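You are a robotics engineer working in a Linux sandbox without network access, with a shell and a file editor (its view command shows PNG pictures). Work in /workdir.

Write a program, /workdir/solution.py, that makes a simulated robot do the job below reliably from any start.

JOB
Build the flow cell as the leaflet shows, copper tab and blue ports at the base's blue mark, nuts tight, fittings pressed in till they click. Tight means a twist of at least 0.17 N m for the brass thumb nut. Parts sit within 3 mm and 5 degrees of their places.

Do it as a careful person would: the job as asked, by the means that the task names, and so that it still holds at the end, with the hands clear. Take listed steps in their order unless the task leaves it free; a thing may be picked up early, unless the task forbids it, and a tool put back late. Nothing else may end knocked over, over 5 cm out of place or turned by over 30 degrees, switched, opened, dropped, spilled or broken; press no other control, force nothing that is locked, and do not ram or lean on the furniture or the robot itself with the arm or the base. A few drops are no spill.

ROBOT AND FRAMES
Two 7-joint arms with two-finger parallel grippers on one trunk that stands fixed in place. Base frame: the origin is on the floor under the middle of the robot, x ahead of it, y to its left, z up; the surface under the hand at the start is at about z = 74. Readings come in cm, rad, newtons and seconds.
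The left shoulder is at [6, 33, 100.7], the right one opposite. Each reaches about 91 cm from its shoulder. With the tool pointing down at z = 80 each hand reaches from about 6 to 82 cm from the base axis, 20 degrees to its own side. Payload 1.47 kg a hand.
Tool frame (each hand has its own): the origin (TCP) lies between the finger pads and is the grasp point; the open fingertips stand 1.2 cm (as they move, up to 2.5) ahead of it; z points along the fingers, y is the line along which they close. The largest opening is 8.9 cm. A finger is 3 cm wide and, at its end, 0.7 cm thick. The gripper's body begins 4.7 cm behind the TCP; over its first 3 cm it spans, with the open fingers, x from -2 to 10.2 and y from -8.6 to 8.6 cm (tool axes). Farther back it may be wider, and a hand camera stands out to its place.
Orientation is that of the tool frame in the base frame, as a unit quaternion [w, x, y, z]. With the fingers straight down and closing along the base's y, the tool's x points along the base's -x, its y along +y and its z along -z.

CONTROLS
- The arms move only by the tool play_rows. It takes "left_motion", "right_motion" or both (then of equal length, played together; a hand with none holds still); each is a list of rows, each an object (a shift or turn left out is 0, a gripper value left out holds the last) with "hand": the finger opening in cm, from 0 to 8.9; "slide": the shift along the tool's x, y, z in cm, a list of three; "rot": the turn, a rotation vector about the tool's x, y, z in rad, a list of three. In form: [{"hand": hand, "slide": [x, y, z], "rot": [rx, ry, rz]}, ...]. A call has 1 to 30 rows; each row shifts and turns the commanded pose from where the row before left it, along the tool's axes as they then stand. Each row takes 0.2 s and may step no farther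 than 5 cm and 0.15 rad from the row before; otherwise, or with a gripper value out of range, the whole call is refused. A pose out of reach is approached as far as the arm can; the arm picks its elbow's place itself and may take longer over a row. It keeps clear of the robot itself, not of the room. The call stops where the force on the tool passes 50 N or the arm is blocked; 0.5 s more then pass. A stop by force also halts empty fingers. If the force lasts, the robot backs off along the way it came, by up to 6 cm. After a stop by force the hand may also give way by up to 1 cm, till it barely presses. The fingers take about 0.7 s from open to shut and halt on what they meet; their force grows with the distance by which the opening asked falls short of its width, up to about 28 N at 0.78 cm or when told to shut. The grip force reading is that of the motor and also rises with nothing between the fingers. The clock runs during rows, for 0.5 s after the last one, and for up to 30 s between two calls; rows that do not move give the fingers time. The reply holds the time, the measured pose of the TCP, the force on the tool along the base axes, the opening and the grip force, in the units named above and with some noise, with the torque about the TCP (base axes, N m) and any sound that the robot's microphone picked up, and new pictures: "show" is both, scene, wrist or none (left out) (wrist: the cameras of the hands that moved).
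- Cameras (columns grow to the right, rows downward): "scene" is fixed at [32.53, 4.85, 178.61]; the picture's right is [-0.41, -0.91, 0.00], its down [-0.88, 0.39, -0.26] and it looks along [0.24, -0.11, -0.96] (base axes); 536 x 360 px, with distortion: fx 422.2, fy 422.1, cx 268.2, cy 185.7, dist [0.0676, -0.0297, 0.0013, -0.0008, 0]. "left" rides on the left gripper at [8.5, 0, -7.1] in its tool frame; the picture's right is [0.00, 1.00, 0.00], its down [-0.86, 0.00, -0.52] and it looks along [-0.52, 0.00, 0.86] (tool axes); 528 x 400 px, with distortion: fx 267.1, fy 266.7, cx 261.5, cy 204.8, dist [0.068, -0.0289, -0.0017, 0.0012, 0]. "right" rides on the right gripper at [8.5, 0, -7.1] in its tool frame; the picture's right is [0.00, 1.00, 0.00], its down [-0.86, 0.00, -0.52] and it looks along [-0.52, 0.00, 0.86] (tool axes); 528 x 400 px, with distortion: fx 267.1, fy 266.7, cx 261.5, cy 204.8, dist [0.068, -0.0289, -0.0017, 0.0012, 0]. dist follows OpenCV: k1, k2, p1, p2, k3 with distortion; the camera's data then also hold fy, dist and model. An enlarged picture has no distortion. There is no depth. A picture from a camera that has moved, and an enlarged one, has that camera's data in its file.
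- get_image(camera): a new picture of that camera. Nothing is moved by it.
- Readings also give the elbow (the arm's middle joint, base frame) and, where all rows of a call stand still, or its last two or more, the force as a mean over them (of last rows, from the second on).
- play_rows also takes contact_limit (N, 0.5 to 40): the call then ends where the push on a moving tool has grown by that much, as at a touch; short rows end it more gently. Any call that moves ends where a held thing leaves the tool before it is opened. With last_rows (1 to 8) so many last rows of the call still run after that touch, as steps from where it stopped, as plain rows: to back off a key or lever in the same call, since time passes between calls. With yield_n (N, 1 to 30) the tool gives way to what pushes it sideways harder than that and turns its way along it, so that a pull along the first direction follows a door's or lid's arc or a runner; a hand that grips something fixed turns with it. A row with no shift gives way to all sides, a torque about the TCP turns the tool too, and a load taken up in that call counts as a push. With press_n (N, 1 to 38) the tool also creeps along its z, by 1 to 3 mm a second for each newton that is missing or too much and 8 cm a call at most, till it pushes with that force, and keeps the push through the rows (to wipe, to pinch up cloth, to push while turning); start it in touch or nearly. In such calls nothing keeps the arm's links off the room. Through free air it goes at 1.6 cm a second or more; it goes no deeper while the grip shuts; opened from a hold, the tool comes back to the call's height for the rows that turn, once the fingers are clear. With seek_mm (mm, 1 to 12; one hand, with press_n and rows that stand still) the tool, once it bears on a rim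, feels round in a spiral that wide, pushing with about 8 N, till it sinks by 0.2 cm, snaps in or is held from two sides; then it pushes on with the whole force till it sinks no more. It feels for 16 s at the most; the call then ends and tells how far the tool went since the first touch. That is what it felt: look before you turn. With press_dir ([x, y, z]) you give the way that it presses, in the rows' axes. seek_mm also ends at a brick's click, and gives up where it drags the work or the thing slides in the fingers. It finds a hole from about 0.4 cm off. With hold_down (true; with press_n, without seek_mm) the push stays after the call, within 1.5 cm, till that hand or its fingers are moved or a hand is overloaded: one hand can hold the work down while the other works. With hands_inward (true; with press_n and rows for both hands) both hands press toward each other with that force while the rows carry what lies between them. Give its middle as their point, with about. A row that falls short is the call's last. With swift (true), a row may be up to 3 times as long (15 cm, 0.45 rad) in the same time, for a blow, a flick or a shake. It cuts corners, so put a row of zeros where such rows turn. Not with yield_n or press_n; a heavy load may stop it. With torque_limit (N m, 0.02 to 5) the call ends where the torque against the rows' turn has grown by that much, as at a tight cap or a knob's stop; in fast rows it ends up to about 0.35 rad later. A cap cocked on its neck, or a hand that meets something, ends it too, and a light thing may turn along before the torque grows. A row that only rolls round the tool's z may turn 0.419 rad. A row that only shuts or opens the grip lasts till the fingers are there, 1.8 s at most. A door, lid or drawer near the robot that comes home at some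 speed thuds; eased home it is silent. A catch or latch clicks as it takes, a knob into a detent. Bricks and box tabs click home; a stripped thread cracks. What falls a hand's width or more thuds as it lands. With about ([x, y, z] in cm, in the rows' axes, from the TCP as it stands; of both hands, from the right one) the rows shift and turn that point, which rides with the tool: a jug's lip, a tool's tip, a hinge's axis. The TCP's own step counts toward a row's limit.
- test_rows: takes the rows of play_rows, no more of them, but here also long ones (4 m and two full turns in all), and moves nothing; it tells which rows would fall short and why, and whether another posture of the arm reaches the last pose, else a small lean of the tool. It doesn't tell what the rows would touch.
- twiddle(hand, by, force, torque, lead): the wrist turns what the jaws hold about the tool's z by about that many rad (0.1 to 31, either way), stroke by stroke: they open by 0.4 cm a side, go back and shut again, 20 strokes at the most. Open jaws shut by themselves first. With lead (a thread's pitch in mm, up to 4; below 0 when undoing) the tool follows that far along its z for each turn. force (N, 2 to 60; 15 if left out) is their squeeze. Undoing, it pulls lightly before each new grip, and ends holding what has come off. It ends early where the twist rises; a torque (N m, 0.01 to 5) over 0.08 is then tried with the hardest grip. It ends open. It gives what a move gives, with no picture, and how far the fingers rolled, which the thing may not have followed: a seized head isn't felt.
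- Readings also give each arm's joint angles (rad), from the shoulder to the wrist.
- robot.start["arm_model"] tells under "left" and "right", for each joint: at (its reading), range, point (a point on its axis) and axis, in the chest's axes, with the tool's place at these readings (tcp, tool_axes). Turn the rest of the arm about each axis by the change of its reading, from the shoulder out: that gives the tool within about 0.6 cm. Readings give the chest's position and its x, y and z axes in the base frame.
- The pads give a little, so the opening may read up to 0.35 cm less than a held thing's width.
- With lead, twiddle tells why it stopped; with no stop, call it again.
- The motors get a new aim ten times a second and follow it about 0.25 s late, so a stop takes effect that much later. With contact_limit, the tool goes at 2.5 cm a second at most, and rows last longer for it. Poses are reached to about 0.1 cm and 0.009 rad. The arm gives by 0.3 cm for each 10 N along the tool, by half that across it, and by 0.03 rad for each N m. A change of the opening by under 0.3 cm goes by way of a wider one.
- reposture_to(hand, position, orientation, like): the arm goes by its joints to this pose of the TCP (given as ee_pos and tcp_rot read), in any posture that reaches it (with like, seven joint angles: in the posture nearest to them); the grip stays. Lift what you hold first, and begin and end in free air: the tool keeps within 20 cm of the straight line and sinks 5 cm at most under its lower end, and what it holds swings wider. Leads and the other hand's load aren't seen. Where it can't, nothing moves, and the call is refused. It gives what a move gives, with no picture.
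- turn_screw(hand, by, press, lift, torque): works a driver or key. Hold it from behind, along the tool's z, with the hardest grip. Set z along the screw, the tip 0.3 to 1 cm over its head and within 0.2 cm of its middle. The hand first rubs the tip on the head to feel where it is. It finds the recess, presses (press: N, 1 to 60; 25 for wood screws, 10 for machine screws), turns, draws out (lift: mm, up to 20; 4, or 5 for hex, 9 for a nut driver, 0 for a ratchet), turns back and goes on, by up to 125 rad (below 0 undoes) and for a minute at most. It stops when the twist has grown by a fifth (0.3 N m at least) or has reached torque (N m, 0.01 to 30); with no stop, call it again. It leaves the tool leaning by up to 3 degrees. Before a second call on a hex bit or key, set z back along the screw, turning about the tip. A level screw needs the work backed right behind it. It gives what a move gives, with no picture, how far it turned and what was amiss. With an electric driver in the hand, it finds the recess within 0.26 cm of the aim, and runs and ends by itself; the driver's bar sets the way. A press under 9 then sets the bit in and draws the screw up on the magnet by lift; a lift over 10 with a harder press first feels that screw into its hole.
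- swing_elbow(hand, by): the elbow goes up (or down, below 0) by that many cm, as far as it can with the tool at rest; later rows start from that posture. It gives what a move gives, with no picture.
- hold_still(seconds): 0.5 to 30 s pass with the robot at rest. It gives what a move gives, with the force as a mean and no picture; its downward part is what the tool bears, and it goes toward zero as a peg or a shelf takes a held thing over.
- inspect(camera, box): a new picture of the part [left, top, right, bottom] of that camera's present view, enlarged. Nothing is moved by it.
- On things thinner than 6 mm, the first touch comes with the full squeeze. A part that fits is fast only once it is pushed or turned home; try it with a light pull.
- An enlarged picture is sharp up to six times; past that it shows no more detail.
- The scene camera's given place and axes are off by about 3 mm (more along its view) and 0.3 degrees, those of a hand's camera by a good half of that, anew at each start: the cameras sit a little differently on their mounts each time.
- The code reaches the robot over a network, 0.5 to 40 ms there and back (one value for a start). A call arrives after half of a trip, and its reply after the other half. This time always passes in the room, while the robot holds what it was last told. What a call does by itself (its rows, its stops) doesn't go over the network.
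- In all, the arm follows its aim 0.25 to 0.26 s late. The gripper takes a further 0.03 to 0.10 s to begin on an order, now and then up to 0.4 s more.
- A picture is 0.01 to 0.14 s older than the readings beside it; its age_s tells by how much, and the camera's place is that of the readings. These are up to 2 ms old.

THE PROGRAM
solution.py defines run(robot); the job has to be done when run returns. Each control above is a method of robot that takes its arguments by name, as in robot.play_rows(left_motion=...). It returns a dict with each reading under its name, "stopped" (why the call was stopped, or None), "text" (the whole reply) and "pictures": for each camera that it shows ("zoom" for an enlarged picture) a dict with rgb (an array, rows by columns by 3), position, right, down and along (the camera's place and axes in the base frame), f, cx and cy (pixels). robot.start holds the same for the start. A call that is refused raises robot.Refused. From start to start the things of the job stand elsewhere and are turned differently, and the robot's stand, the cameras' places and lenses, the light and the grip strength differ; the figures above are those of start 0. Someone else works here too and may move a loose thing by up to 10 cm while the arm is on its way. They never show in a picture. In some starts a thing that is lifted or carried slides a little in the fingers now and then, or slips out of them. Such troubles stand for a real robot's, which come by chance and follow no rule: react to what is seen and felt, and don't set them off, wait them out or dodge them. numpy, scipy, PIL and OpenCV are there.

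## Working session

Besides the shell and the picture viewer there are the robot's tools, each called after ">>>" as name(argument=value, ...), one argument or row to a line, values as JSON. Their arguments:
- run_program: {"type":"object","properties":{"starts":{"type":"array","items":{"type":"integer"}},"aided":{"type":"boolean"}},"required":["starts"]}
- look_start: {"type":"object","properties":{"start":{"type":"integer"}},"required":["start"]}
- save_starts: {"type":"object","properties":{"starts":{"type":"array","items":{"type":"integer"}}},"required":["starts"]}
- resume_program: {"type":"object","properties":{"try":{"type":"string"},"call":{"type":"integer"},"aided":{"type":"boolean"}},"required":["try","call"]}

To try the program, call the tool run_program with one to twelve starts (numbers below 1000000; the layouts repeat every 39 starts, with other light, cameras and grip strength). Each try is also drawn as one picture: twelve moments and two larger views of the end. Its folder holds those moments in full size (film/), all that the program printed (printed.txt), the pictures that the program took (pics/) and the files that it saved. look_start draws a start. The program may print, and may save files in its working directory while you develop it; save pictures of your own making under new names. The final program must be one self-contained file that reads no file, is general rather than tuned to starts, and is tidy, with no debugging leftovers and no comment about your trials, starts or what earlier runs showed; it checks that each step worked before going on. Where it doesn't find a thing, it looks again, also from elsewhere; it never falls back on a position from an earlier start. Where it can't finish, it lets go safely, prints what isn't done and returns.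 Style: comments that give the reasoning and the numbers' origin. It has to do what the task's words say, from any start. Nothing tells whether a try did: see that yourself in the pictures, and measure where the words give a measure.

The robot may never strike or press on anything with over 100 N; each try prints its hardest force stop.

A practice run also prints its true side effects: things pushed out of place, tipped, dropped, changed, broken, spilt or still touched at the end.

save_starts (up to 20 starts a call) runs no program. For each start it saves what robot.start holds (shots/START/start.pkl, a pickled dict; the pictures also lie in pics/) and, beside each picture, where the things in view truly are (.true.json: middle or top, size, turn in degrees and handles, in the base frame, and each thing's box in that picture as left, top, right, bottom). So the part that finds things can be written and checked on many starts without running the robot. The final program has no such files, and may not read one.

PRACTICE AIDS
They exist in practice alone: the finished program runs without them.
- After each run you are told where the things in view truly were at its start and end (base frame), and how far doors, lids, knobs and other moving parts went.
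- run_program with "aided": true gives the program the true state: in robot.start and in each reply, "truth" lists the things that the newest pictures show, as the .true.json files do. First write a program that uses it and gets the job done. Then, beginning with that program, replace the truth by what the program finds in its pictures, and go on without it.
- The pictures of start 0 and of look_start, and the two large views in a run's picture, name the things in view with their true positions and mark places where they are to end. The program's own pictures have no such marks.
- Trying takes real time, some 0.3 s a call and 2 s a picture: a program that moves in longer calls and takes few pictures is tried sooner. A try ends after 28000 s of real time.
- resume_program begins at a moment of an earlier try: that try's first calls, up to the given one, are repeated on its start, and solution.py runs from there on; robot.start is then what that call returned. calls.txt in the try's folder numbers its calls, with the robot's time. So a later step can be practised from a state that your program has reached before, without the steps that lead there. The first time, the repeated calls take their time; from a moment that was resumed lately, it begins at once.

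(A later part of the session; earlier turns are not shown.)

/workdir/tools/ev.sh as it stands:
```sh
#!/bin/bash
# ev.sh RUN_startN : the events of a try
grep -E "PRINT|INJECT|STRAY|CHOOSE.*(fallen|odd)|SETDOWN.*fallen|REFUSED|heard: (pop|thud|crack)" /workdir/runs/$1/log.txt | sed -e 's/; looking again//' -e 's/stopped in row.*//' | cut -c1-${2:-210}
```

>>> run_program(
  starts=[52,53,54,55,56,57,58,40,45,48,51,46],
  aided=true,
)

```text
start 52: the program ran to its end; ended at 2313 s after 908 calls; force stops 0; side effects: none; picture: runs/026_start52/film.png
truly, at the start (base frame, cm): cell base middle [61.1, -10.8, 78.2], turned 26.0 degrees; copper cathode middle [50.1, 22.5, 75.6], turned 170.0 degrees; black gasket middle [49.8, 14.4, 75.6], turned 170.0 degrees; white flow frame middle [68.8, 2.8, 75.9], turned -10.0 degrees; black gasket middle [58.6, 4.7, 75.6], turned -10.0 degrees; orange membrane middle [60.0, 12.5, 75.6], turned -10.0 degrees; black gasket middle [70.3, 10.7, 75.6], turned -10.0 degrees; white flow frame middle [48.4, 6.6, 75.9], turned 170.0 degrees; black gasket middle [61.5, 20.4, 75.6], turned -10.0 degrees; titanium anode middle [72.9, 18.3, 75.6], turned -10.0 degrees; carbon felt pad middle [41.2, -34.2, 74.5], turned 46.0 degrees; cell end plate middle [39.7, -16.7, 74.7], turned 83.0 degrees; brass thumb nut middle [51.2, -25.7, 74.8], turned 155.0 degrees; brass thumb nut middle [60.5, -23.5, 74.8], turned 128.0 degrees; brass thumb nut middle [57.8, -33.8, 74.8], turned 53.0 degrees; brass thumb nut middle [56.6, -44.4, 74.8], turned 25.0 degrees
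truly, at the end (base frame, cm): cell base middle [61.0, -10.8, 78.2], turned 25.0 degrees; copper cathode middle [60.0, -11.3, 76.1], turned -155.0 degrees; black gasket middle [61.1, -10.8, 76.4], turned -155.0 degrees; white flow frame middle [61.1, -10.8, 78.6], turned 25.0 degrees; black gasket middle [61.1, -10.8, 77.5], turned 25.0 degrees; orange membrane middle [61.1, -10.9, 77.8], turned 25.0 degrees; black gasket middle [61.1, -10.8, 79.2], turned 26.0 degrees; white flow frame middle [61.1, -10.9, 77.0], turned -155.0 degrees; black gasket middle [61.0, -10.8, 78.1], turned 25.0 degrees; titanium anode middle [62.2, -10.3, 79.5], turned 25.0 degrees; cell end plate middle [61.1, -10.8, 80.3], turned 25.0 degrees; brass thumb nut middle [58.2, -15.5, 81.8], turned 38.0 degrees; brass thumb nut middle [66.5, -11.6, 81.8], turned -15.0 degrees; brass thumb nut middle [63.9, -6.2, 81.8], turned 78.0 degrees; brass thumb nut middle [55.6, -10.1, 81.8], turned 21.0 degrees; blue hose fitting middle [60.4, -12.8, 81.9], turned 144.0 degrees
[63] the gasket is no longer in the right hand; looking again
[125] the flow frame is no longer in the right hand; looking again
[377] the titanium anode is no longer in the left hand; looking again
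[448] the end plate is no longer in the right hand; looking again
[908] The cell is built.
[908] sim 2313 s, real 4328 s, cpu 499 s

start 53: the program ran to its end; ended at 1817 s after 683 calls; force stops 0; side effects: none; picture: runs/026_start53/film.png
truly, at the start (base frame, cm): cell base middle [58.6, -13.3, 78.2], turned -117.0 degrees; copper cathode middle [43.1, 15.5, 75.6], turned -166.0 degrees; black gasket middle [46.3, 8.0, 75.6], turned -166.0 degrees; white flow frame middle [68.4, 5.4, 75.9], turned 14.0 degrees; black gasket middle [58.3, 2.8, 75.6], turned 14.0 degrees; orange membrane middle [56.4, 10.6, 75.6], turned 14.0 degrees; black gasket middle [66.4, 13.2, 75.6], turned 14.0 degrees; white flow frame middle [48.3, 0.3, 75.9], turned -166.0 degrees; black gasket middle [54.4, 18.3, 75.6], turned 14.0 degrees; titanium anode middle [65.6, 21.2, 75.6], turned 14.0 degrees; carbon felt pad middle [38.9, -43.1, 74.5], turned -83.0 degrees; cell end plate middle [40.0, -16.9, 74.7], turned -166.0 degrees; brass thumb nut middle [71.3, -10.1, 74.8], turned -18.0 degrees; brass thumb nut middle [53.5, -26.6, 74.8], turned 46.0 degrees; brass thumb nut middle [65.8, -34.9, 74.8], turned -169.0 degrees; brass thumb nut middle [48.8, -35.3, 74.8], turned -154.0 degrees
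truly, at the end (base frame, cm): cell base middle [58.4, -13.3, 78.2], turned -117.0 degrees; copper cathode middle [59.0, -12.3, 76.1], turned 63.0 degrees; black gasket middle [58.5, -13.3, 76.4], turned -118.0 degrees; white flow frame middle [58.4, -13.3, 78.6], turned 63.0 degrees; black gasket middle [58.5, -13.3, 77.5], turned 63.0 degrees; orange membrane middle [58.5, -13.3, 77.8], turned 63.0 degrees; black gasket middle [58.5, -13.3, 79.2], turned 63.0 degrees; white flow frame middle [58.4, -13.3, 77.0], turned -118.0 degrees; black gasket middle [58.4, -13.4, 78.1], turned 62.0 degrees; titanium anode middle [57.9, -14.4, 79.5], turned -117.0 degrees; cell end plate middle [58.4, -13.4, 80.3], turned -117.0 degrees; brass thumb nut middle [63.2, -10.6, 81.9], turned 21.0 degrees; brass thumb nut middle [59.0, -18.8, 81.8], turned 49.0 degrees; brass thumb nut middle [53.7, -16.0, 81.8], turned 40.0 degrees; brass thumb nut middle [57.9, -7.9, 81.8], turned 62.0 degrees; blue hose fitting middle [57.7, -11.4, 81.9], turned 178.0 degrees
[581] the right hand met something on its way down; looking again
[682] The cell is built.
[682] sim 1817 s, real 3202 s, cpu 180 s

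start 54: the program ran to its end; ended at 2246 s after 913 calls; force stops 0; side effects: none; picture: runs/026_start54/film.png
truly, at the start (base frame, cm): cell base middle [60.6, -13.4, 78.2], turned -93.0 degrees; copper cathode middle [53.3, 22.5, 75.6], turned 173.0 degrees; black gasket middle [53.5, 14.4, 75.6], turned 173.0 degrees; white flow frame middle [73.1, 3.8, 75.9], turned -7.0 degrees; black gasket middle [62.8, 5.1, 75.6], turned -7.0 degrees; orange membrane middle [63.8, 13.1, 75.6], turned -7.0 degrees; black gasket middle [74.1, 11.7, 75.6], turned -7.0 degrees; white flow frame middle [52.5, 6.5, 75.9], turned 173.0 degrees; black gasket middle [64.8, 21.0, 75.6], turned -7.0 degrees; titanium anode middle [76.3, 19.5, 75.6], turned -7.0 degrees; carbon felt pad middle [53.9, -43.0, 74.5], turned -96.0 degrees; cell end plate middle [40.3, -22.8, 74.7], turned -130.0 degrees; brass thumb nut middle [58.3, -3.5, 74.8], turned -141.0 degrees; brass thumb nut middle [58.4, -26.5, 74.8], turned 64.0 degrees; brass thumb nut middle [70.3, -31.6, 74.8], turned -159.0 degrees; brass thumb nut middle [62.8, -35.5, 74.8], turned 96.0 degrees
truly, at the end (base frame, cm): cell base middle [60.5, -13.5, 78.2], turned -92.0 degrees; copper cathode middle [60.6, -12.3, 76.1], turned 88.0 degrees; black gasket middle [60.5, -13.5, 76.4], turned -92.0 degrees; white flow frame middle [60.5, -13.5, 78.6], turned 88.0 degrees; black gasket middle [60.5, -13.5, 77.5], turned 88.0 degrees; orange membrane middle [60.5, -13.5, 77.8], turned 88.0 degrees; black gasket middle [60.5, -13.5, 79.2], turned 88.0 degrees; white flow frame middle [60.5, -13.5, 77.0], turned -92.0 degrees; black gasket middle [60.5, -13.5, 78.1], turned 88.0 degrees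; titanium anode middle [60.4, -14.8, 79.5], turned -92.0 degrees; cell end plate middle [60.5, -13.5, 80.3], turned -92.0 degrees; brass thumb nut middle [57.3, -18.0, 81.8], turned 8.0 degrees; brass thumb nut middle [57.7, -8.8, 81.8], turned -89.0 degrees; brass thumb nut middle [63.7, -9.0, 81.8], turned -155.0 degrees; brass thumb nut middle [63.3, -18.2, 81.8], turned 127.0 degrees; blue hose fitting middle [59.0, -12.0, 81.9], turned -16.0 degrees
[20] the apparatus was not found; looking again
[442] the thumb nut is no longer in the right hand; looking again
[598] the thumb nut is no longer in the right hand; looking again
[771] the red fitting is no longer in the right hand; looking again
[913] The cell is built.
[913] sim 2246 s, real 3855 s, cpu 384 s

start 55: the program ran to its end; ended at 2126 s after 812 calls; force stops 0; side effects: none; picture: runs/026_start55/film.png
truly, at the start (base frame, cm): cell base middle [63.8, -20.7, 78.2], turned 144.0 degrees; copper cathode middle [50.1, 9.7, 75.6], turned -180.0 degrees; black gasket middle [51.3, 1.7, 75.6], turned -180.0 degrees; white flow frame middle [72.1, -6.3, 75.9], turned 0.0 degrees; black gasket middle [61.7, -6.3, 75.6], turned 0.0 degrees; orange membrane middle [61.7, 1.7, 75.6], turned 0.0 degrees; black gasket middle [72.1, 1.7, 75.6], turned 0.0 degrees; white flow frame middle [51.3, -6.3, 75.9], turned -180.0 degrees; black gasket middle [61.7, 9.7, 75.6], turned 0.0 degrees; titanium anode middle [73.3, 9.7, 75.6], turned 0.0 degrees; carbon felt pad middle [54.5, -34.8, 74.5], turned -52.0 degrees; cell end plate middle [40.8, -26.8, 74.7], turned 61.0 degrees; brass thumb nut middle [60.2, -34.9, 74.8], turned 130.0 degrees; brass thumb nut middle [57.0, -43.7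, 74.8], turned 88.0 degrees; brass thumb nut middle [40.5, -40.8, 74.8], turned 29.0 degrees; brass thumb nut middle [74.5, -50.6, 74.8], turned 147.0 degrees
truly, at the end (base frame, cm): cell base middle [63.9, -20.6, 78.2], turned 144.0 degrees; copper cathode middle [64.9, -21.2, 76.1], turned -36.0 degrees; black gasket middle [63.9, -20.6, 76.4], turned 145.0 degrees; white flow frame middle [63.9, -20.5, 78.6], turned -36.0 degrees; black gasket middle [63.8, -20.6, 77.5], turned -36.0 degrees; orange membrane middle [63.9, -20.5, 77.8], turned -36.0 degrees; black gasket middle [63.9, -20.5, 79.2], turned -35.0 degrees; white flow frame middle [63.9, -20.6, 77.0], turned 144.0 degrees; black gasket middle [63.9, -20.6, 78.1], turned -36.0 degrees; titanium anode middle [62.9, -19.8, 79.5], turned 144.0 degrees; carbon felt pad middle [64.0, -20.6, 76.8], turned -35.0 degrees; cell end plate middle [63.8, -20.5, 80.3], turned 145.0 degrees; brass thumb nut middle [61.9, -15.5, 81.8], turned -14.0 degrees; brass thumb nut middle [58.4, -20.3, 81.8], turned 115.0 degrees; brass thumb nut middle [69.3, -20.8, 81.8], turned -144.0 degrees; brass thumb nut middle [65.9, -25.7, 81.8], turned -84.0 degrees
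[656] the nuts do not get tight; looking again
[812] The cell is built.
[812] sim 2126 s, real 3788 s, cpu 166 s

start 56: the program ran to its end; ended at 1809 s after 687 calls; force stops 0; side effects: none; picture: runs/026_start56/film.png
truly, at the start (base frame, cm): cell base middle [53.6, -10.9, 78.2], turned -12.0 degrees; copper cathode middle [43.6, 19.4, 75.6], turned -179.0 degrees; black gasket middle [44.9, 11.4, 75.6], turned -179.0 degrees; white flow frame middle [65.8, 3.7, 75.9], turned 1.0 degrees; black gasket middle [55.4, 3.5, 75.6], turned 1.0 degrees; orange membrane middle [55.3, 11.5, 75.6], turned 1.0 degrees; black gasket middle [65.7, 11.7, 75.6], turned 1.0 degrees; white flow frame middle [45.0, 3.4, 75.9], turned -179.0 degrees; black gasket middle [55.2, 19.5, 75.6], turned 1.0 degrees; titanium anode middle [66.8, 19.7, 75.6], turned 1.0 degrees; carbon felt pad middle [64.5, -36.6, 74.5], turned -124.0 degrees; cell end plate middle [35.5, -20.6, 74.7], turned 179.0 degrees; brass thumb nut middle [74.4, -4.9, 74.8], turned 73.0 degrees; brass thumb nut middle [53.7, -22.6, 74.8], turned -63.0 degrees; brass thumb nut middle [63.5, -21.5, 74.8], turned 25.0 degrees; brass thumb nut middle [57.9, -43.0, 74.8], turned 154.0 degrees
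truly, at the end (base frame, cm): cell base middle [53.7, -10.9, 78.2], turned -12.0 degrees; copper cathode middle [52.5, -10.6, 76.1], turned 168.0 degrees; black gasket middle [53.7, -10.9, 76.4], turned 168.0 degrees; white flow frame middle [53.7, -10.9, 78.6], turned -12.0 degrees; black gasket middle [53.7, -10.9, 77.5], turned -12.0 degrees; orange membrane middle [53.7, -10.9, 77.8], turned -12.0 degrees; black gasket middle [53.6, -10.9, 79.2], turned -12.0 degrees; white flow frame middle [53.7, -10.9, 77.0], turned 167.0 degrees; black gasket middle [53.7, -10.9, 78.1], turned -12.0 degrees; titanium anode middle [54.9, -11.2, 79.5], turned -12.0 degrees; cell end plate middle [53.7, -11.0, 80.3], turned -12.0 degrees; brass thumb nut middle [49.8, -7.0, 81.9], turned 79.0 degrees; brass thumb nut middle [48.5, -12.9, 81.8], turned 167.0 degrees; brass thumb nut middle [57.5, -14.8, 81.8], turned 180.0 degrees; brass thumb nut middle [58.8, -9.0, 81.8], turned 85.0 degrees; blue hose fitting middle [52.0, -12.1, 81.9], turned 99.0 degrees
[687] The cell is built.
[687] sim 1809 s, real 3196 s, cpu 181 s

start 57: the program ran to its end; ended at 1996 s after 751 calls; force stops 0; side effects: none; picture: runs/026_start57/film.png
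truly, at the start (base frame, cm): cell base middle [53.8, -11.3, 78.2], turned 4.0 degrees; copper cathode middle [54.9, 17.9, 75.6], turned 177.0 degrees; black gasket middle [55.7, 9.8, 75.6], turned 177.0 degrees; white flow frame middle [76.1, 0.8, 75.9], turned -3.0 degrees; black gasket middle [65.7, 1.3, 75.6], turned -3.0 degrees; orange membrane middle [66.1, 9.3, 75.6], turned -3.0 degrees; black gasket middle [76.5, 8.8, 75.6], turned -3.0 degrees; white flow frame middle [55.3, 1.8, 75.9], turned 177.0 degrees; black gasket middle [66.5, 17.3, 75.6], turned -3.0 degrees; titanium anode middle [78.1, 16.7, 75.6], turned -3.0 degrees; carbon felt pad middle [52.5, -41.3, 74.5], turned 9.0 degrees; cell end plate middle [45.3, -27.1, 74.7], turned 150.0 degrees; brass thumb nut middle [76.9, -12.8, 74.8], turned -58.0 degrees; brass thumb nut middle [62.8, -25.2, 74.8], turned 15.0 degrees; brass thumb nut middle [67.4, -40.6, 74.8], turned 71.0 degrees; brass thumb nut middle [75.9, -50.2, 74.8], turned 64.0 degrees
truly, at the end (base frame, cm): cell base middle [53.8, -11.4, 78.2], turned 4.0 degrees; copper cathode middle [52.6, -11.4, 76.1], turned -176.0 degrees; black gasket middle [53.8, -11.3, 76.4], turned -176.0 degrees; white flow frame middle [53.7, -11.4, 78.6], turned 5.0 degrees; black gasket middle [53.8, -11.4, 77.5], turned 5.0 degrees; orange membrane middle [53.8, -11.4, 77.8], turned 4.0 degrees; black gasket middle [53.8, -11.3, 79.2], turned 5.0 degrees; white flow frame middle [53.7, -11.3, 77.0], turned -175.0 degrees; black gasket middle [53.8, -11.4, 78.1], turned 4.0 degrees; titanium anode middle [55.0, -11.3, 79.5], turned 5.0 degrees; cell end plate middle [53.8, -11.4, 80.3], turned 5.0 degrees; brass thumb nut middle [58.6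, -14.0, 81.8], turned 149.0 degrees; brass thumb nut middle [49.4, -14.7, 81.8], turned -149.0 degrees; brass thumb nut middle [58.1, -8.0, 81.8], turned 63.0 degrees; brass thumb nut middle [48.9, -8.7, 81.9], turned 41.0 degrees; blue hose fitting middle [52.5, -13.0, 81.9], turned 180.0 degrees
[750] The cell is built.
[750] sim 1996 s, real 3647 s, cpu 198 s

start 58: the program ran to its end; ended at 2190 s after 855 calls; force stops 0; side effects: none; picture: runs/026_start58/film.png
truly, at the start (base frame, cm): cell base middle [57.3, -14.9, 78.2], turned -9.0 degrees; copper cathode middle [43.4, 22.3, 75.6], turned 173.0 degrees; black gasket middle [43.7, 14.2, 75.6], turned 173.0 degrees; white flow frame middle [63.4, 3.8, 75.9], turned -7.0 degrees; black gasket middle [53.1, 5.0, 75.6], turned -7.0 degrees; orange membrane middle [54.0, 13.0, 75.6], turned -7.0 degrees; black gasket middle [64.4, 11.8, 75.6], turned -7.0 degrees; white flow frame middle [42.8, 6.3, 75.9], turned 173.0 degrees; black gasket middle [55.0, 20.9, 75.6], turned -7.0 degrees; titanium anode middle [66.5, 19.6, 75.6], turned -7.0 degrees; carbon felt pad middle [38.9, -30.3, 74.5], turned 80.0 degrees; cell end plate middle [39.5, -14.3, 74.7], turned -105.0 degrees; brass thumb nut middle [64.5, -5.2, 74.8], turned -171.0 degrees; brass thumb nut middle [62.0, -29.2, 74.8], turned -30.0 degrees; brass thumb nut middle [45.2, -27.1, 74.8], turned 55.0 degrees; brass thumb nut middle [52.6, -34.2, 74.8], turned 124.0 degrees
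truly, at the end (base frame, cm): cell base middle [57.2, -14.9, 78.2], turned -6.0 degrees; copper cathode middle [56.1, -14.8, 76.1], turned 174.0 degrees; black gasket middle [57.3, -14.9, 76.4], turned 174.0 degrees; white flow frame middle [57.3, -15.0, 78.6], turned -6.0 degrees; black gasket middle [57.3, -14.9, 77.5], turned -6.0 degrees; orange membrane middle [57.3, -15.0, 77.8], turned -6.0 degrees; black gasket middle [57.3, -14.9, 79.2], turned -6.0 degrees; white flow frame middle [57.3, -15.0, 77.0], turned 174.0 degrees; black gasket middle [57.2, -14.9, 78.1], turned -6.0 degrees; titanium anode middle [58.5, -15.1, 79.5], turned -6.0 degrees; cell end plate middle [57.3, -15.0, 80.3], turned -6.0 degrees; brass thumb nut middle [53.0, -11.5, 81.8], turned 179.0 degrees; brass thumb nut middle [61.5, -18.4, 81.8], turned 160.0 degrees; brass thumb nut middle [52.3, -17.4, 81.8], turned -59.0 degrees; brass thumb nut middle [62.1, -12.5, 81.8], turned 151.0 degrees; blue hose fitting middle [56.0, -13.3, 81.9], turned 32.0 degrees
[56] the gasket is no longer in the right hand; looking again
[116] the felt pad is no longer in the right hand; looking again
[174] the felt pad does not sit in the fingers as it should; looking again
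[240] the flow frame is no longer in the right hand; looking again
[855] The cell is built.
[855] sim 2190 s, real 3926 s, cpu 398 s

start 40: the program ran to its end; ended at 689 s after 293 calls; force stops 0; side effects: fc felt is still touched; picture: runs/026_start40/film.png
truly, at the start (base frame, cm): cell base middle [58.6, -14.4, 78.2], turned -47.0 degrees; copper cathode middle [50.4, 15.5, 75.6], turned 176.0 degrees; black gasket middle [51.1, 7.4, 75.6], turned 176.0 degrees; white flow frame middle [71.3, -1.9, 75.9], turned -4.0 degrees; black gasket middle [60.9, -1.2, 75.6], turned -4.0 degrees; orange membrane middle [61.5, 6.7, 75.6], turned -4.0 degrees; black gasket middle [71.8, 6.1, 75.6], turned -4.0 degrees; white flow frame middle [50.6, -0.6, 75.9], turned 176.0 degrees; black gasket middle [62.0, 14.7, 75.6], turned -4.0 degrees; titanium anode middle [73.5, 14.0, 75.6], turned -4.0 degrees; carbon felt pad middle [90.4, -35.9, 74.5], turned -79.0 degrees; cell end plate middle [44.3, -29.9, 74.7], turned 81.0 degrees; brass thumb nut middle [74.0, -16.3, 74.8], turned 48.0 degrees; brass thumb nut middle [57.3, -27.2, 74.8], turned -164.0 degrees; brass thumb nut middle [62.5, -38.3, 74.8], turned 143.0 degrees; brass thumb nut middle [65.6, -33.3, 74.8], turned 49.0 degrees
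truly, at the end (base frame, cm): cell base middle [58.6, -14.4, 78.2], turned -47.0 degrees; copper cathode middle [57.9, -13.5, 76.1], turned 132.0 degrees; black gasket middle [58.6, -14.4, 76.4], turned 132.0 degrees; white flow frame middle [71.3, -1.9, 75.9], turned -4.0 degrees; black gasket middle [60.9, -1.2, 75.6], turned -4.0 degrees; orange membrane middle [61.5, 6.7, 75.6], turned -4.0 degrees; black gasket middle [71.8, 6.1, 75.6], turned -4.0 degrees; white flow frame middle [50.6, -0.6, 75.9], turned 176.0 degrees; black gasket middle [62.0, 14.7, 75.6], turned -4.0 degrees; titanium anode middle [73.5, 14.0, 75.6], turned -4.0 degrees; carbon felt pad middle [58.7, -14.3, 84.7], turned 133.0 degrees; cell end plate middle [44.3, -29.9, 74.7], turned 81.0 degrees; brass thumb nut middle [74.0, -16.3, 74.8], turned 48.0 degrees; brass thumb nut middle [57.3, -27.2, 74.8], turned -164.0 degrees; blue hose fitting middle [76.3, -22.2, 76.5], turned 90.0 degrees; blue hose fitting middle [80.9, -29.2, 74.6], turned 105.0 degrees
[97] the felt pad does not sit in the fingers as it should; looking again
[146] the felt pad does not sit in the fingers as it should; looking again
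[195] the felt pad does not sit in the fingers as it should; looking again
[244] the felt pad does not sit in the fingers as it should; looking again
[293] the felt pad does not sit in the fingers as it should; looking again
~~~~~~~~~~~~~~~~~~~~~~~^^^^^^^^^^^^^
  File "solution.py", line 2236, in f
    if _T[0] > _CAP[0] or _CAP[1] < 0: raise KeyboardInterrupt('dev cap')
                                       ^^^^^^^^^^^^^^^^^^^^^^^^^^^^^^^^^^
KeyboardInterrupt: dev cap

[293] sim 689 s, real 1224 s, cpu 292 s

start 45: the program ran to its end; ended at 2231 s after 845 calls; force stops 0; side effects: none; picture: runs/026_start45/film.png
truly, at the start (base frame, cm): cell base middle [68.0, -6.5, 78.2], turned -179.0 degrees; copper cathode middle [48.1, 18.9, 75.6], turned -174.0 degrees; black gasket middle [50.1, 11.1, 75.6], turned -174.0 degrees; white flow frame middle [71.7, 5.4, 75.9], turned 6.0 degrees; black gasket middle [61.4, 4.3, 75.6], turned 6.0 degrees; orange membrane middle [60.5, 12.2, 75.6], turned 6.0 degrees; black gasket middle [70.8, 13.3, 75.6], turned 6.0 degrees; white flow frame middle [51.0, 3.1, 75.9], turned -174.0 degrees; black gasket middle [59.6, 20.2, 75.6], turned 6.0 degrees; titanium anode middle [71.2, 21.4, 75.6], turned 6.0 degrees; carbon felt pad middle [57.0, -6.1, 74.5], turned -75.0 degrees; cell end plate middle [45.6, -28.6, 74.7], turned 26.0 degrees; brass thumb nut middle [55.5, -17.4, 74.8], turned 126.0 degrees; brass thumb nut middle [58.4, -24.5, 74.8], turned 71.0 degrees; brass thumb nut middle [57.5, -31.6, 74.8], turned 79.0 degrees; brass thumb nut middle [61.6, -38.0, 74.8], turned -57.0 degrees
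truly, at the end (base frame, cm): cell base middle [66.0, -10.0, 78.2], turned 161.0 degrees; copper cathode middle [67.2, -10.4, 76.1], turned -19.0 degrees; black gasket middle [66.1, -10.0, 76.4], turned 162.0 degrees; white flow frame middle [66.0, -10.0, 78.6], turned -19.0 degrees; black gasket middle [66.1, -9.9, 77.5], turned -19.0 degrees; orange membrane middle [66.0, -10.0, 77.8], turned -19.0 degrees; black gasket middle [66.0, -9.9, 79.2], turned -19.0 degrees; white flow frame middle [66.1, -10.0, 77.0], turned 161.0 degrees; black gasket middle [66.0, -10.0, 78.1], turned -19.0 degrees; titanium anode middle [64.9, -9.6, 79.5], turned 161.0 degrees; carbon felt pad middle [66.1, -9.9, 76.8], turned -19.0 degrees; cell end plate middle [66.0, -9.9, 80.3], turned 161.0 degrees; brass thumb nut middle [60.7, -11.3, 81.8], turned 107.0 degrees; brass thumb nut middle [62.6, -5.6, 81.8], turned -60.0 degrees; brass thumb nut middle [71.3, -8.6, 81.8], turned -54.0 degrees; brass thumb nut middle [69.4, -14.3, 81.8], turned -101.0 degrees
[91] the felt pad is no longer in the right hand; looking again
[172] the gasket is no longer in the right hand; looking again
[293] the gasket is no longer in the right hand; looking again
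[427] the titanium anode is no longer in the left hand; looking again
[845] The cell is built.
[845] sim 2231 s, real 4004 s, cpu 427 s

start 48: the program ran to its end; ended at 2686 s after 1048 calls; force stops 0; side effects: none; picture: runs/026_start48/film.png
truly, at the start (base frame, cm): cell base middle [55.9, -9.0, 78.2], turned 47.0 degrees; copper cathode middle [51.6, 22.6, 75.6], turned 178.0 degrees; black gasket middle [52.6, 14.6, 75.6], turned 178.0 degrees; white flow frame middle [73.1, 6.0, 75.9], turned -2.0 degrees; black gasket middle [62.7, 6.3, 75.6], turned -2.0 degrees; orange membrane middle [63.0, 14.3, 75.6], turned -2.0 degrees; black gasket middle [73.3, 14.0, 75.6], turned -2.0 degrees; white flow frame middle [52.3, 6.6, 75.9], turned 178.0 degrees; black gasket middle [63.2, 22.3, 75.6], turned -2.0 degrees; titanium anode middle [74.8, 22.0, 75.6], turned -2.0 degrees; carbon felt pad middle [72.3, -10.6, 74.5], turned 66.0 degrees; cell end plate middle [39.1, -12.3, 74.7], turned -125.0 degrees; brass thumb nut middle [52.8, -20.6, 74.8], turned 106.0 degrees; brass thumb nut middle [58.5, -21.3, 74.8], turned -63.0 degrees; brass thumb nut middle [63.8, -24.9, 74.8], turned 52.0 degrees; brass thumb nut middle [51.2, -31.4, 74.8], turned 142.0 degrees
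truly, at the end (base frame, cm): cell base middle [55.8, -9.1, 78.2], turned 46.0 degrees; copper cathode middle [55.1, -10.0, 76.1], turned -134.0 degrees; black gasket middle [55.9, -9.1, 76.4], turned -134.0 degrees; white flow frame middle [55.9, -9.1, 78.6], turned 46.0 degrees; black gasket middle [55.9, -9.2, 77.5], turned 46.0 degrees; orange membrane middle [55.8, -9.1, 77.8], turned 46.0 degrees; black gasket middle [55.9, -9.1, 79.2], turned 46.0 degrees; white flow frame middle [55.9, -9.1, 77.0], turned -134.0 degrees; black gasket middle [55.9, -9.1, 78.1], turned 47.0 degrees; titanium anode middle [56.7, -8.2, 79.5], turned 46.0 degrees; cell end plate middle [55.9, -9.1, 80.3], turned 46.0 degrees; brass thumb nut middle [56.9, -3.7, 81.8], turned -114.0 degrees; brass thumb nut middle [61.2, -7.9, 81.8], turned -177.0 degrees; brass thumb nut middle [50.5, -10.4, 81.8], turned -173.0 degrees; brass thumb nut middle [54.8, -14.5, 81.8], turned 44.0 degrees; blue hose fitting middle [56.0, -11.2, 81.9], turned -40.0 degrees
[38] the copper cathode is no longer in the left hand; looking again
[83] the copper cathode is no longer in the left hand; looking again
[162] the fingers closed to 2.21 cm on the felt pad; looking again
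[221] the felt pad has slid in the fingers; looking again
[331] the membrane is no longer in the left hand; looking again
[510] the gasket is no longer in the left hand; looking again
[638] the end plate is no longer in the right hand; looking again
[1047] The cell is built.
[1047] sim 2686 s, real 4607 s, cpu 657 s

start 51: the program ran to its end; ended at 1783 s after 660 calls; force stops 0; side effects: none; picture: runs/026_start51/film.png
truly, at the start (base frame, cm): cell base middle [62.0, -20.8, 78.2], turned -91.0 degrees; copper cathode middle [45.5, 8.0, 75.6], turned -167.0 degrees; black gasket middle [48.4, 0.5, 75.6], turned -167.0 degrees; white flow frame middle [70.5, -2.8, 75.9], turned 13.0 degrees; black gasket middle [60.3, -5.1, 75.6], turned 13.0 degrees; orange membrane middle [58.6, 2.7, 75.6], turned 13.0 degrees; black gasket middle [68.7, 5.0, 75.6], turned 13.0 degrees; white flow frame middle [50.2, -7.3, 75.9], turned -167.0 degrees; black gasket middle [56.8, 10.5, 75.6], turned 13.0 degrees; titanium anode middle [68.1, 13.1, 75.6], turned 13.0 degrees; carbon felt pad middle [52.7, -42.8, 74.5], turned 46.0 degrees; cell end plate middle [44.9, -23.6, 74.7], turned -68.0 degrees; brass thumb nut middle [68.7, -30.4, 74.8], turned 4.0 degrees; brass thumb nut middle [62.8, -32.5, 74.8], turned 79.0 degrees; brass thumb nut middle [66.9, -37.3, 74.8], turned 98.0 degrees; brass thumb nut middle [82.3, -44.1, 74.8], turned 67.0 degrees
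truly, at the end (base frame, cm): cell base middle [62.0, -20.8, 78.2], turned -93.0 degrees; copper cathode middle [62.0, -19.6, 76.1], turned 87.0 degrees; black gasket middle [62.0, -20.8, 76.4], turned -93.0 degrees; white flow frame middle [61.9, -20.8, 78.6], turned 87.0 degrees; black gasket middle [62.0, -20.8, 77.5], turned 87.0 degrees; orange membrane middle [62.0, -20.8, 77.8], turned 87.0 degrees; black gasket middle [61.9, -20.8, 79.2], turned 87.0 degrees; white flow frame middle [62.0, -20.8, 77.0], turned -93.0 degrees; black gasket middle [61.9, -20.8, 78.1], turned 88.0 degrees; titanium anode middle [61.9, -22.1, 79.5], turned -93.0 degrees; cell end plate middle [61.9, -20.8, 80.3], turned -93.0 degrees; brass thumb nut middle [58.7, -25.3, 81.8], turned -136.0 degrees; brass thumb nut middle [59.2, -16.1, 81.8], turned -34.0 degrees; brass thumb nut middle [64.7, -25.6, 81.8], turned 115.0 degrees; brass thumb nut middle [65.2, -16.4, 81.8], turned 61.0 degrees; blue hose fitting middle [60.5, -19.3, 81.9], turned 178.0 degrees
[660] The cell is built.
[660] sim 1783 s, real 3088 s, cpu 210 s

start 46: the program ran to its end; ended at 2911 s after 1111 calls; force stops 0; side effects: none; picture: runs/026_start46/film.png
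truly, at the start (base frame, cm): cell base middle [53.3, -11.2, 78.2], turned -144.0 degrees; copper cathode middle [45.7, 17.7, 75.6], turned -179.0 degrees; black gasket middle [47.1, 9.7, 75.6], turned -179.0 degrees; white flow frame middle [68.0, 2.2, 75.9], turned 1.0 degrees; black gasket middle [57.6, 2.0, 75.6], turned 1.0 degrees; orange membrane middle [57.5, 10.0, 75.6], turned 1.0 degrees; black gasket middle [67.8, 10.2, 75.6], turned 1.0 degrees; white flow frame middle [47.2, 1.7, 75.9], turned -179.0 degrees; black gasket middle [57.3, 18.0, 75.6], turned 1.0 degrees; titanium anode middle [68.9, 18.2, 75.6], turned 1.0 degrees; carbon felt pad middle [39.5, -40.7, 74.5], turned 100.0 degrees; cell end plate middle [44.7, -28.4, 74.7], turned 136.0 degrees; brass thumb nut middle [68.4, -8.3, 74.8], turned 11.0 degrees; brass thumb nut middle [65.9, -21.7, 74.8], turned -164.0 degrees; brass thumb nut middle [64.3, -39.6, 74.8], turned 93.0 degrees; brass thumb nut middle [55.6, -40.6, 74.8], turned -74.0 degrees
truly, at the end (base frame, cm): cell base middle [53.2, -11.3, 78.2], turned -144.0 degrees; copper cathode middle [54.2, -10.6, 76.1], turned 36.0 degrees; black gasket middle [53.2, -11.3, 76.4], turned -144.0 degrees; white flow frame middle [53.2, -11.3, 78.6], turned 36.0 degrees; black gasket middle [53.2, -11.3, 77.5], turned 36.0 degrees; orange membrane middle [53.2, -11.4, 77.8], turned 35.0 degrees; black gasket middle [53.2, -11.4, 79.2], turned -144.0 degrees; white flow frame middle [53.2, -11.3, 77.0], turned -145.0 degrees; black gasket middle [53.2, -11.3, 78.1], turned 36.0 degrees; titanium anode middle [52.2, -12.0, 79.5], turned -144.0 degrees; cell end plate middle [53.2, -11.3, 80.3], turned -144.0 degrees; brass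 thumb nut middle [58.7, -11.1, 81.8], turned -113.0 degrees; brass thumb nut middle [47.7, -11.6, 81.8], turned 120.0 degrees; brass thumb nut middle [51.2, -16.5, 81.8], turned 170.0 degrees; brass thumb nut middle [55.2, -6.2, 81.8], turned 108.0 degrees; blue hose fitting middle [53.4, -9.2, 81.9], turned 8.0 degrees
[223] the flow frame is no longer in the right hand; looking again
[388] the end plate is no longer in the right hand; looking again
[428] the thumb nut is no longer in the right hand; looking again
[473] injected, but still held; looking again
[562] injected, but still held; looking again
[648] the thumb nut is no longer in the right hand; looking again
[723] the thumb nut is no longer in the right hand; looking again
[948] the blue fitting is no longer in the right hand; looking again
[998] there is no room to grasp the blue fitting; looking again
[1027] there is no room to grasp the blue fitting; looking again
[1055] there is no room to grasp the blue fitting; looking again
[1083] there is no room to grasp the blue fitting; looking again
[1111] there is no room to grasp the blue fitting; looking again
~~~~~~~~~~~~~~~~~~~~~~~^^^^^^^^^^^^^
  File "solution.py", line 2236, in f
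    if _T[0] > _CAP[0] or _CAP[1] < 0: raise KeyboardInterrupt('dev cap')
                                       ^^^^^^^^^^^^^^^^^^^^^^^^^^^^^^^^^^
KeyboardInterrupt: dev cap

[1111] sim 2911 s, real 4987 s, cpu 848 s
```

```bash
cd /workdir; grep -vE "^\[[0-9]+ [0-9]+s\]     " runs/026_start40/log.txt | sed -n '24,70p' | cut -c1-200; echo; tools/ev.sh 026_start46
```

```text
      red fitting (76.37 -26.74 74.70 y0.0 t0.0) 0.73 
      blue fitting (79.33 -29.78 74.64 y20.0 t90.0) 0.65 
      blue fitting (76.38 -22.20 74.70 y0.0 t0.0) 0.60
[29 43s] STEP 1 part 1 (copper cathode)
[29 43s] CHOOSE copper cathode (51.65 15.36 75.50 y-3.7 t0.0)  right (51.65 15.36 77.45 y-3.7 t0.0) w5.0  direct cpu 0.1
[32 73s]   measure copper cathode (51.65 15.36 75.50 y-3.7 t0.0) d [-0.    0.    0.    0.    0.    0.06] score 0.69
[40 85s]   measure copper cathode (58.74 -14.36 84.21 y-47.3 t0.1) d [-0.02  0.03 -0.06  0.01  0.25 -0.16] score 0.83
[40 85s]   measure copper cathode (58.73 -14.35 84.19 y-47.3 t0.1) d [-0.04  0.03 -0.08  0.01  0.4  -0.15] score 0.83
[40 85s]   measure base (58.74 -14.45 74.00 y-47.2 t0.0) d [0.06 0.03 0.   0.   0.   0.01] score 0.73
[46 96s]   LOWER short 0.22 off [-0.01 -0.04]
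[50 101s]   measure base (58.70 -14.44 74.00 y-47.3 t0.0) d [-0.03 -0.02  0.    0.    0.   -0.09] score 0.61
[50 101s]   measure copper cathode (58.74 -14.45 75.97 y-47.6 t0.0) d [ 0.03  0.02 -0.03  0.    0.   -0.24] score 0.81
[50 101s] STEP 2 part 2 (gasket)
[50 101s] CHOOSE gasket (51.13 7.38 75.50 y176.3 t0.0)  right (51.13 7.38 77.45 y-3.7 t0.0) w5.0  direct cpu 0.2
[53 104s]   measure gasket (51.14 7.36 75.50 y176.4 t0.0) d [-0.01  0.02  0.    0.    0.    0.05] score 0.86
[61 116s]   measure gasket (58.78 -14.43 84.15 y132.7 t0.8) d [ 0.04 -0.04 -0.05  0.   -0.81 -0.17] score 0.71
[61 116s]   measure gasket (58.75 -14.40 84.12 y132.7 t1.2) d [ 0.07 -0.04 -0.08  0.   -1.22 -0.13] score 0.72
[61 116s]   measure base (58.73 -14.45 74.00 y-47.3 t0.0) d [0.02 0.02 0.   0.   0.   0.01] score 0.60
[66 127s]   LOWER short 0.23 off [ 0.01 -0.03]
[70 131s]   measure base (58.73 -14.45 74.00 y-47.3 t0.0) d [ 0.   -0.    0.    0.    0.    0.03] score 0.61
[70 131s]   measure gasket (58.75 -14.44 76.27 y-47.5 t0.0) d [ 0.01  0.02 -0.03  0.    0.   -0.18] score 0.78
[70 131s] STEP 3 part 3 (felt pad)
[70 131s] CHOOSE felt pad (90.48 -35.84 74.00 y99.7 t0.0)  right (89.38 -36.03 76.80 y9.7 t35.0) w4.0 odd via (56.00 -36.00 74.00 y0.0 t0.0) cpu 7.8
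[73 143s]   measure felt pad (90.46 -35.95 74.00 y101.1 t0.0) d [-0.1   0.04  0.    0.    0.    1.34] score 0.88
[80 156s]   measure felt pad (56.03 -35.96 87.06 y45.1 t1.9) d [ 0.02 -0.08 -0.03  1.8   0.02 -0.14] score 0.91
[80 156s]   measure felt pad (56.02 -35.94 87.10 y45.0 t3.9) d [ 0.03 -0.06  0.02  3.77  0.03 -0.22] score 0.94
[86 168s]   SETDOWN (56.00 -36.00 74.00 y45.0 t0.0) 
[86 168s] CHOOSE felt pad (56.00 -36.00 74.00 y45.0 t0.0)  right (56.00 -36.00 76.94 y45.0 t0.0) w3.0  direct cpu 0.2
[89 173s]   measure felt pad (55.89 -36.01 74.00 y45.0 t0.0) d [-0.08  0.07  0.    0.    0.    0.02] score 0.90
[97 186s]   measure felt pad (58.67 -14.42 84.28 y-47.4 t0.3) d [-0.   -0.03  0.02 -0.   -0.2   0.01] score 0.37
[97 186s]   measure felt pad (59.16 -14.89 84.00 y-47.4 t4.2) d [ 0.67  0.01 -0.26 -0.01 -4.17 -0.01] score 0.42
[97 186s] PRINT the felt pad does not sit in the fingers as it should; looking again
[100 192s]   measure felt pad (40.05 -8.08 87.06 y45.0 t0.3) d [-0.02 -0.09  0.03 -0.03 -0.51 -0.07] score 0.72
[100 192s]   measure felt pad (39.88 -8.21 86.83 y45.0 t2.6) d [-0.23 -0.06 -0.2  -0.04  2.35  0.  ] score 0.79
[106 204s]   SETDOWN (40.00 -8.00 74.00 y45.0 t0.0) fallen
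[127 231s]   measure base (58.69 -14.43 74.00 y-47.2 t0.0) d [ 0.01 -0.02  0.    0.    0.   -0.15] score 0.71
[127 231s] SURVEY cpu 35 
      wall (63.00 -49.20 74.20 y0.0 t0.0) 1.00 
      leaflet (82.30 -6.94 74.24 y5.7 t1.2) 0.61 
      apparatus (81.09 32.33 74.00 y-0.1 t0.0) 0.89 
      fitting holder (76.38 -29.04 74.00 y90.0 t0.0) 0.85 
      end plate (44.30 -29.94 74.00 y81.0 t0.0) 0.89 
      membrane (61.52 6.71 75.50 y176.4 t0.0) 0.96 
      flow frame (50.63 -0.61 75.50 y176.4 t0.0) 0.94 
      flow frame (71.40 -1.94 75.50 y176.4 t0.0) 0.93 
      titanium anode (72.42 14.02 75.50 y-3.7 t0.0) 0.87 
      gasket (60.99 -1.27 75.50 y176.3 t0.0) 0.83 

[142 254s] CHOOSE membrane (57.47 9.96 75.50 y1.3 t0.0)  right (57.53 7.34 77.53 y91.3 t12.0) w7.4 odd via (57.64 1.94 75.50 y1.3 t0.0) cpu 35.8
[178 342s] CHOOSE gasket (57.27 17.98 75.50 y1.3 t0.0)  right (57.97 18.00 78.06 y1.3 t12.0) w5.0 odd via (46.89 17.73 75.50 y1.2 t0.0) cpu 28.4
[223 442s]     repo r 0  [53.33, -11.25, 89.98] w 4.22 F [-0.2, 0.0, -0.2] q3 0.1 q7 -0.2 heard: thud stopped (right hand): the held thing left the tool; the commanded pose is now the measured one
[223 442s] PRINT the flow frame is no longer in the right hand
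[254 515s] STRAY flow frame [66.93 -2.9  74.  ] 3 14 cpu 19 ('(66.90 -2.72 74.83 y12.5 t18.2) T18', '0.80', 'truth d [-0.03  0.04 -0.01] yaw 12.0 tilt 18')
[254 515s] CHOOSE flow frame (66.90 -2.72 74.83 y12.5 t18.2) fallen right (67.47 -5.31 76.52 y102.4 t12.0) w7.4 odd via (57.64 1.94 75.50 y1.3 t0.0) cpu 18.5
[270 573s]   SETDOWN (57.64 1.94 75.50 y1.3 t0.0) fallen
[279 587s] STRAY flow frame [57.64  1.94 75.5 ] 6 4 cpu 5 ('(57.78 2.06 75.51 y1.0 t0.1) T0', '0.86', 'truth d [ 0.02  0.04 -0.01] yaw 1.0 tilt 0')
[279 587s] CHOOSE flow frame (57.78 2.06 75.50 y1.0 t0.0) fallen right (57.78 2.06 77.83 y1.0 t0.0) w5.0  direct cpu 0.2
[298 620s] CHOOSE gasket (67.84 10.25 75.50 y1.2 t0.0)  right (67.87 8.82 77.51 y91.2 t24.0) w7.4 odd via (57.64 1.94 75.50 y1.3 t0.0) cpu 26.5
[337 713s] CHOOSE titanium anode (67.67 18.24 75.50 y1.4 t0.0)  right (66.71 18.22 78.06 y1.4 t55.0) w5.0 odd via (57.64 1.94 75.50 y1.3 t0.0) cpu 20.0
[386 813s] INJECT end plate play_rows [ 53.31 -11.16  84.99]
[388 816s] PRINT the end plate is no longer in the right hand
[420 875s] STRAY end plate [ 53.31 -11.26  81.96] 70 14 cpu 33 ('(53.27 -11.22 79.68 y-143.8 t0.0) T0', '0.77', 'truth d [-0.07  0.02 -0.08] yaw -144.0 tilt 0')
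[428 917s] PRINT the thumb nut is no longer in the right hand
[458 970s] STRAY thumb nut [ 55.51 -40.45  74.  ] 3 12 cpu 10 ('(55.49 -40.41 74.03 y-0.2 t1.1) T1', '0.75', 'truth d [ 0.01  0.03 -0.02] yaw -76.0 tilt 0')
[458 970s] CHOOSE thumb nut (55.49 -40.43 74.00 y-0.2 t0.0) fallen right (55.62 -40.40 76.90 y14.8 t4.0) w2.5  direct cpu 5.4
[471 1006s] INJECT thumb nut play_rows [55.22 -6.02 85.18]
[473 1008s] PRINT injected, but still held
[483 1038s]   SETDOWN (60.00 -20.00 74.00 y0.0 t0.0) fallen
[512 1096s] STRAY thumb nut [ 60.15 -20.02  74.  ] 3 14 cpu 13 ('(60.17 -20.04 74.01 y-60.5 t1.3) T1', '0.74', 'truth d [-0.06  0.03 -0.01] yaw -75.0 tilt 0')
[512 1096s] CHOOSE thumb nut (60.15 -20.02 74.00 y-60.5 t0.0) fallen right (60.15 -20.02 76.80 y14.5 t0.0) w2.5  direct cpu 2.6
[560 1277s] INJECT thumb nut play_rows [ 51.49 -16.28  85.41]
[562 1281s] PRINT injected, but still held
[572 1314s]   SETDOWN (48.00 -24.00 74.00 y75.0 t0.0) fallen
[601 1378s] STRAY thumb nut [ 47.64 -24.5   74.  ] 3 14 cpu 14 ('(47.68 -24.50 74.01 y-59.0 t1.6) T2', '0.73', 'truth d [-0.06  0.08 -0.01] yaw 161.0 tilt 0')
[601 1378s] CHOOSE thumb nut (47.66 -24.48 74.00 y-59.0 t0.0) fallen right (47.66 -24.48 76.80 y16.0 t0.0) w2.5  direct cpu 2.7
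[646 1565s] INJECT thumb nut reposture_to [ 60.08 -16.8   90.56]
[647 1566s]     play r 4  [54.38, -14.49, 90.52] w 3.0 F [0.8, 0.8, -0.5] q3 0.1 q7 0.1 heard: thud
[648 1567s] PRINT the thumb nut is no longer in the right hand
[679 1630s] STRAY thumb nut [ 58.99 -16.53  74.  ] 3 14 cpu 14 ('(59.01 -16.53 74.04 y120.7 t0.6) T1', '0.73', 'truth d [-0.    0.02 -0.04] yaw -160.0 tilt 0')
[679 1630s] CHOOSE thumb nut (59.00 -16.52 74.00 y120.7 t0.0) fallen right (59.00 -16.52 76.80 y-74.3 t0.0) w2.5  direct cpu 1.4
[721 1808s] INJECT thumb nut play_rows [68.29 -8.33 77.95]
[723 1811s] PRINT the thumb nut is no longer in the right hand
[755 1868s] STRAY thumb nut [ 70.59 -11.02  74.  ] 3 14 cpu 12 ('(70.57 -10.96 75.63 y-59.8 t0.3) T180', '0.78', 'truth d [-0.08  0.06 -0.03] yaw 60.0 tilt 180')
[755 1868s] CHOOSE thumb nut (70.57 -10.96 75.63 y-59.8 t0.3) fallen right (70.29 -11.81 76.84 y72.4 t55.0) w2.5 odd via (50.95 -24.00 75.22 y90.0 t90.0) cpu 47.5
[771 1929s]   SETDOWN (53.05 -24.00 75.23 y-90.0 t90.0) fallen
[780 1944s] STRAY thumb nut [ 53.05 -24.    75.23] 6 4 cpu 4 ('(53.88 -24.28 74.01 y-59.4 t3.2) T3', '0.75', 'truth d [-0.06  0.03 -0.01] yaw -160.0 tilt 0')
[780 1944s] CHOOSE thumb nut (53.86 -24.22 74.00 y-59.4 t0.0) fallen right (53.86 -24.22 76.80 y-44.4 t0.0) w2.5  direct cpu 2.4
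[946 2544s] INJECT blue fitting play_rows [53.59 -9.23 88.54]
[947 2545s]     play r 2  [53.49, -9.37, 88.51] w 1.86 F [0.7, 0.4, -0.3] q3 0.0 q7 -0.4 heard: thud
[948 2546s] PRINT the blue fitting is no longer in the right hand
[979 2596s] STRAY blue fitting [48.27 -9.18 74.64] 3 14 cpu 8 ('(48.29 -9.21 74.67 y138.9 t89.9) T90', '0.59', None)
[998 2645s] PRINT there is no room to grasp the blue fitting
[1027 2705s] STRAY blue fitting [48.27 -9.17 74.64] 3 14 cpu 8 ('(48.30 -9.20 74.72 y23.2 t88.8) T91', '0.59', None)
[1027 2705s] PRINT there is no room to grasp the blue fitting
[1055 2769s] STRAY blue fitting [48.28 -9.14 74.64] 3 14 cpu 9 ('(48.30 -9.18 74.70 y38.4 t89.3) T91', '0.62', None)
[1055 2769s] PRINT there is no room to grasp the blue fitting
[1083 2838s] STRAY blue fitting [48.26 -9.2  74.64] 3 14 cpu 9 ('(48.30 -9.20 74.66 y-121.6 t89.8) T90', '0.61', None)
[1083 2838s] PRINT there is no room to grasp the blue fitting
[1111 2911s] STRAY blue fitting [48.29 -9.16 74.64] 3 14 cpu 13 ('(48.30 -9.19 74.70 y44.4 t89.7) T90', '0.60', None)
[1111 2911s] PRINT there is no room to grasp the blue fitting
[1111 2911s] PRINT sim 2911 s, real 4987 s, cpu 848 s
```

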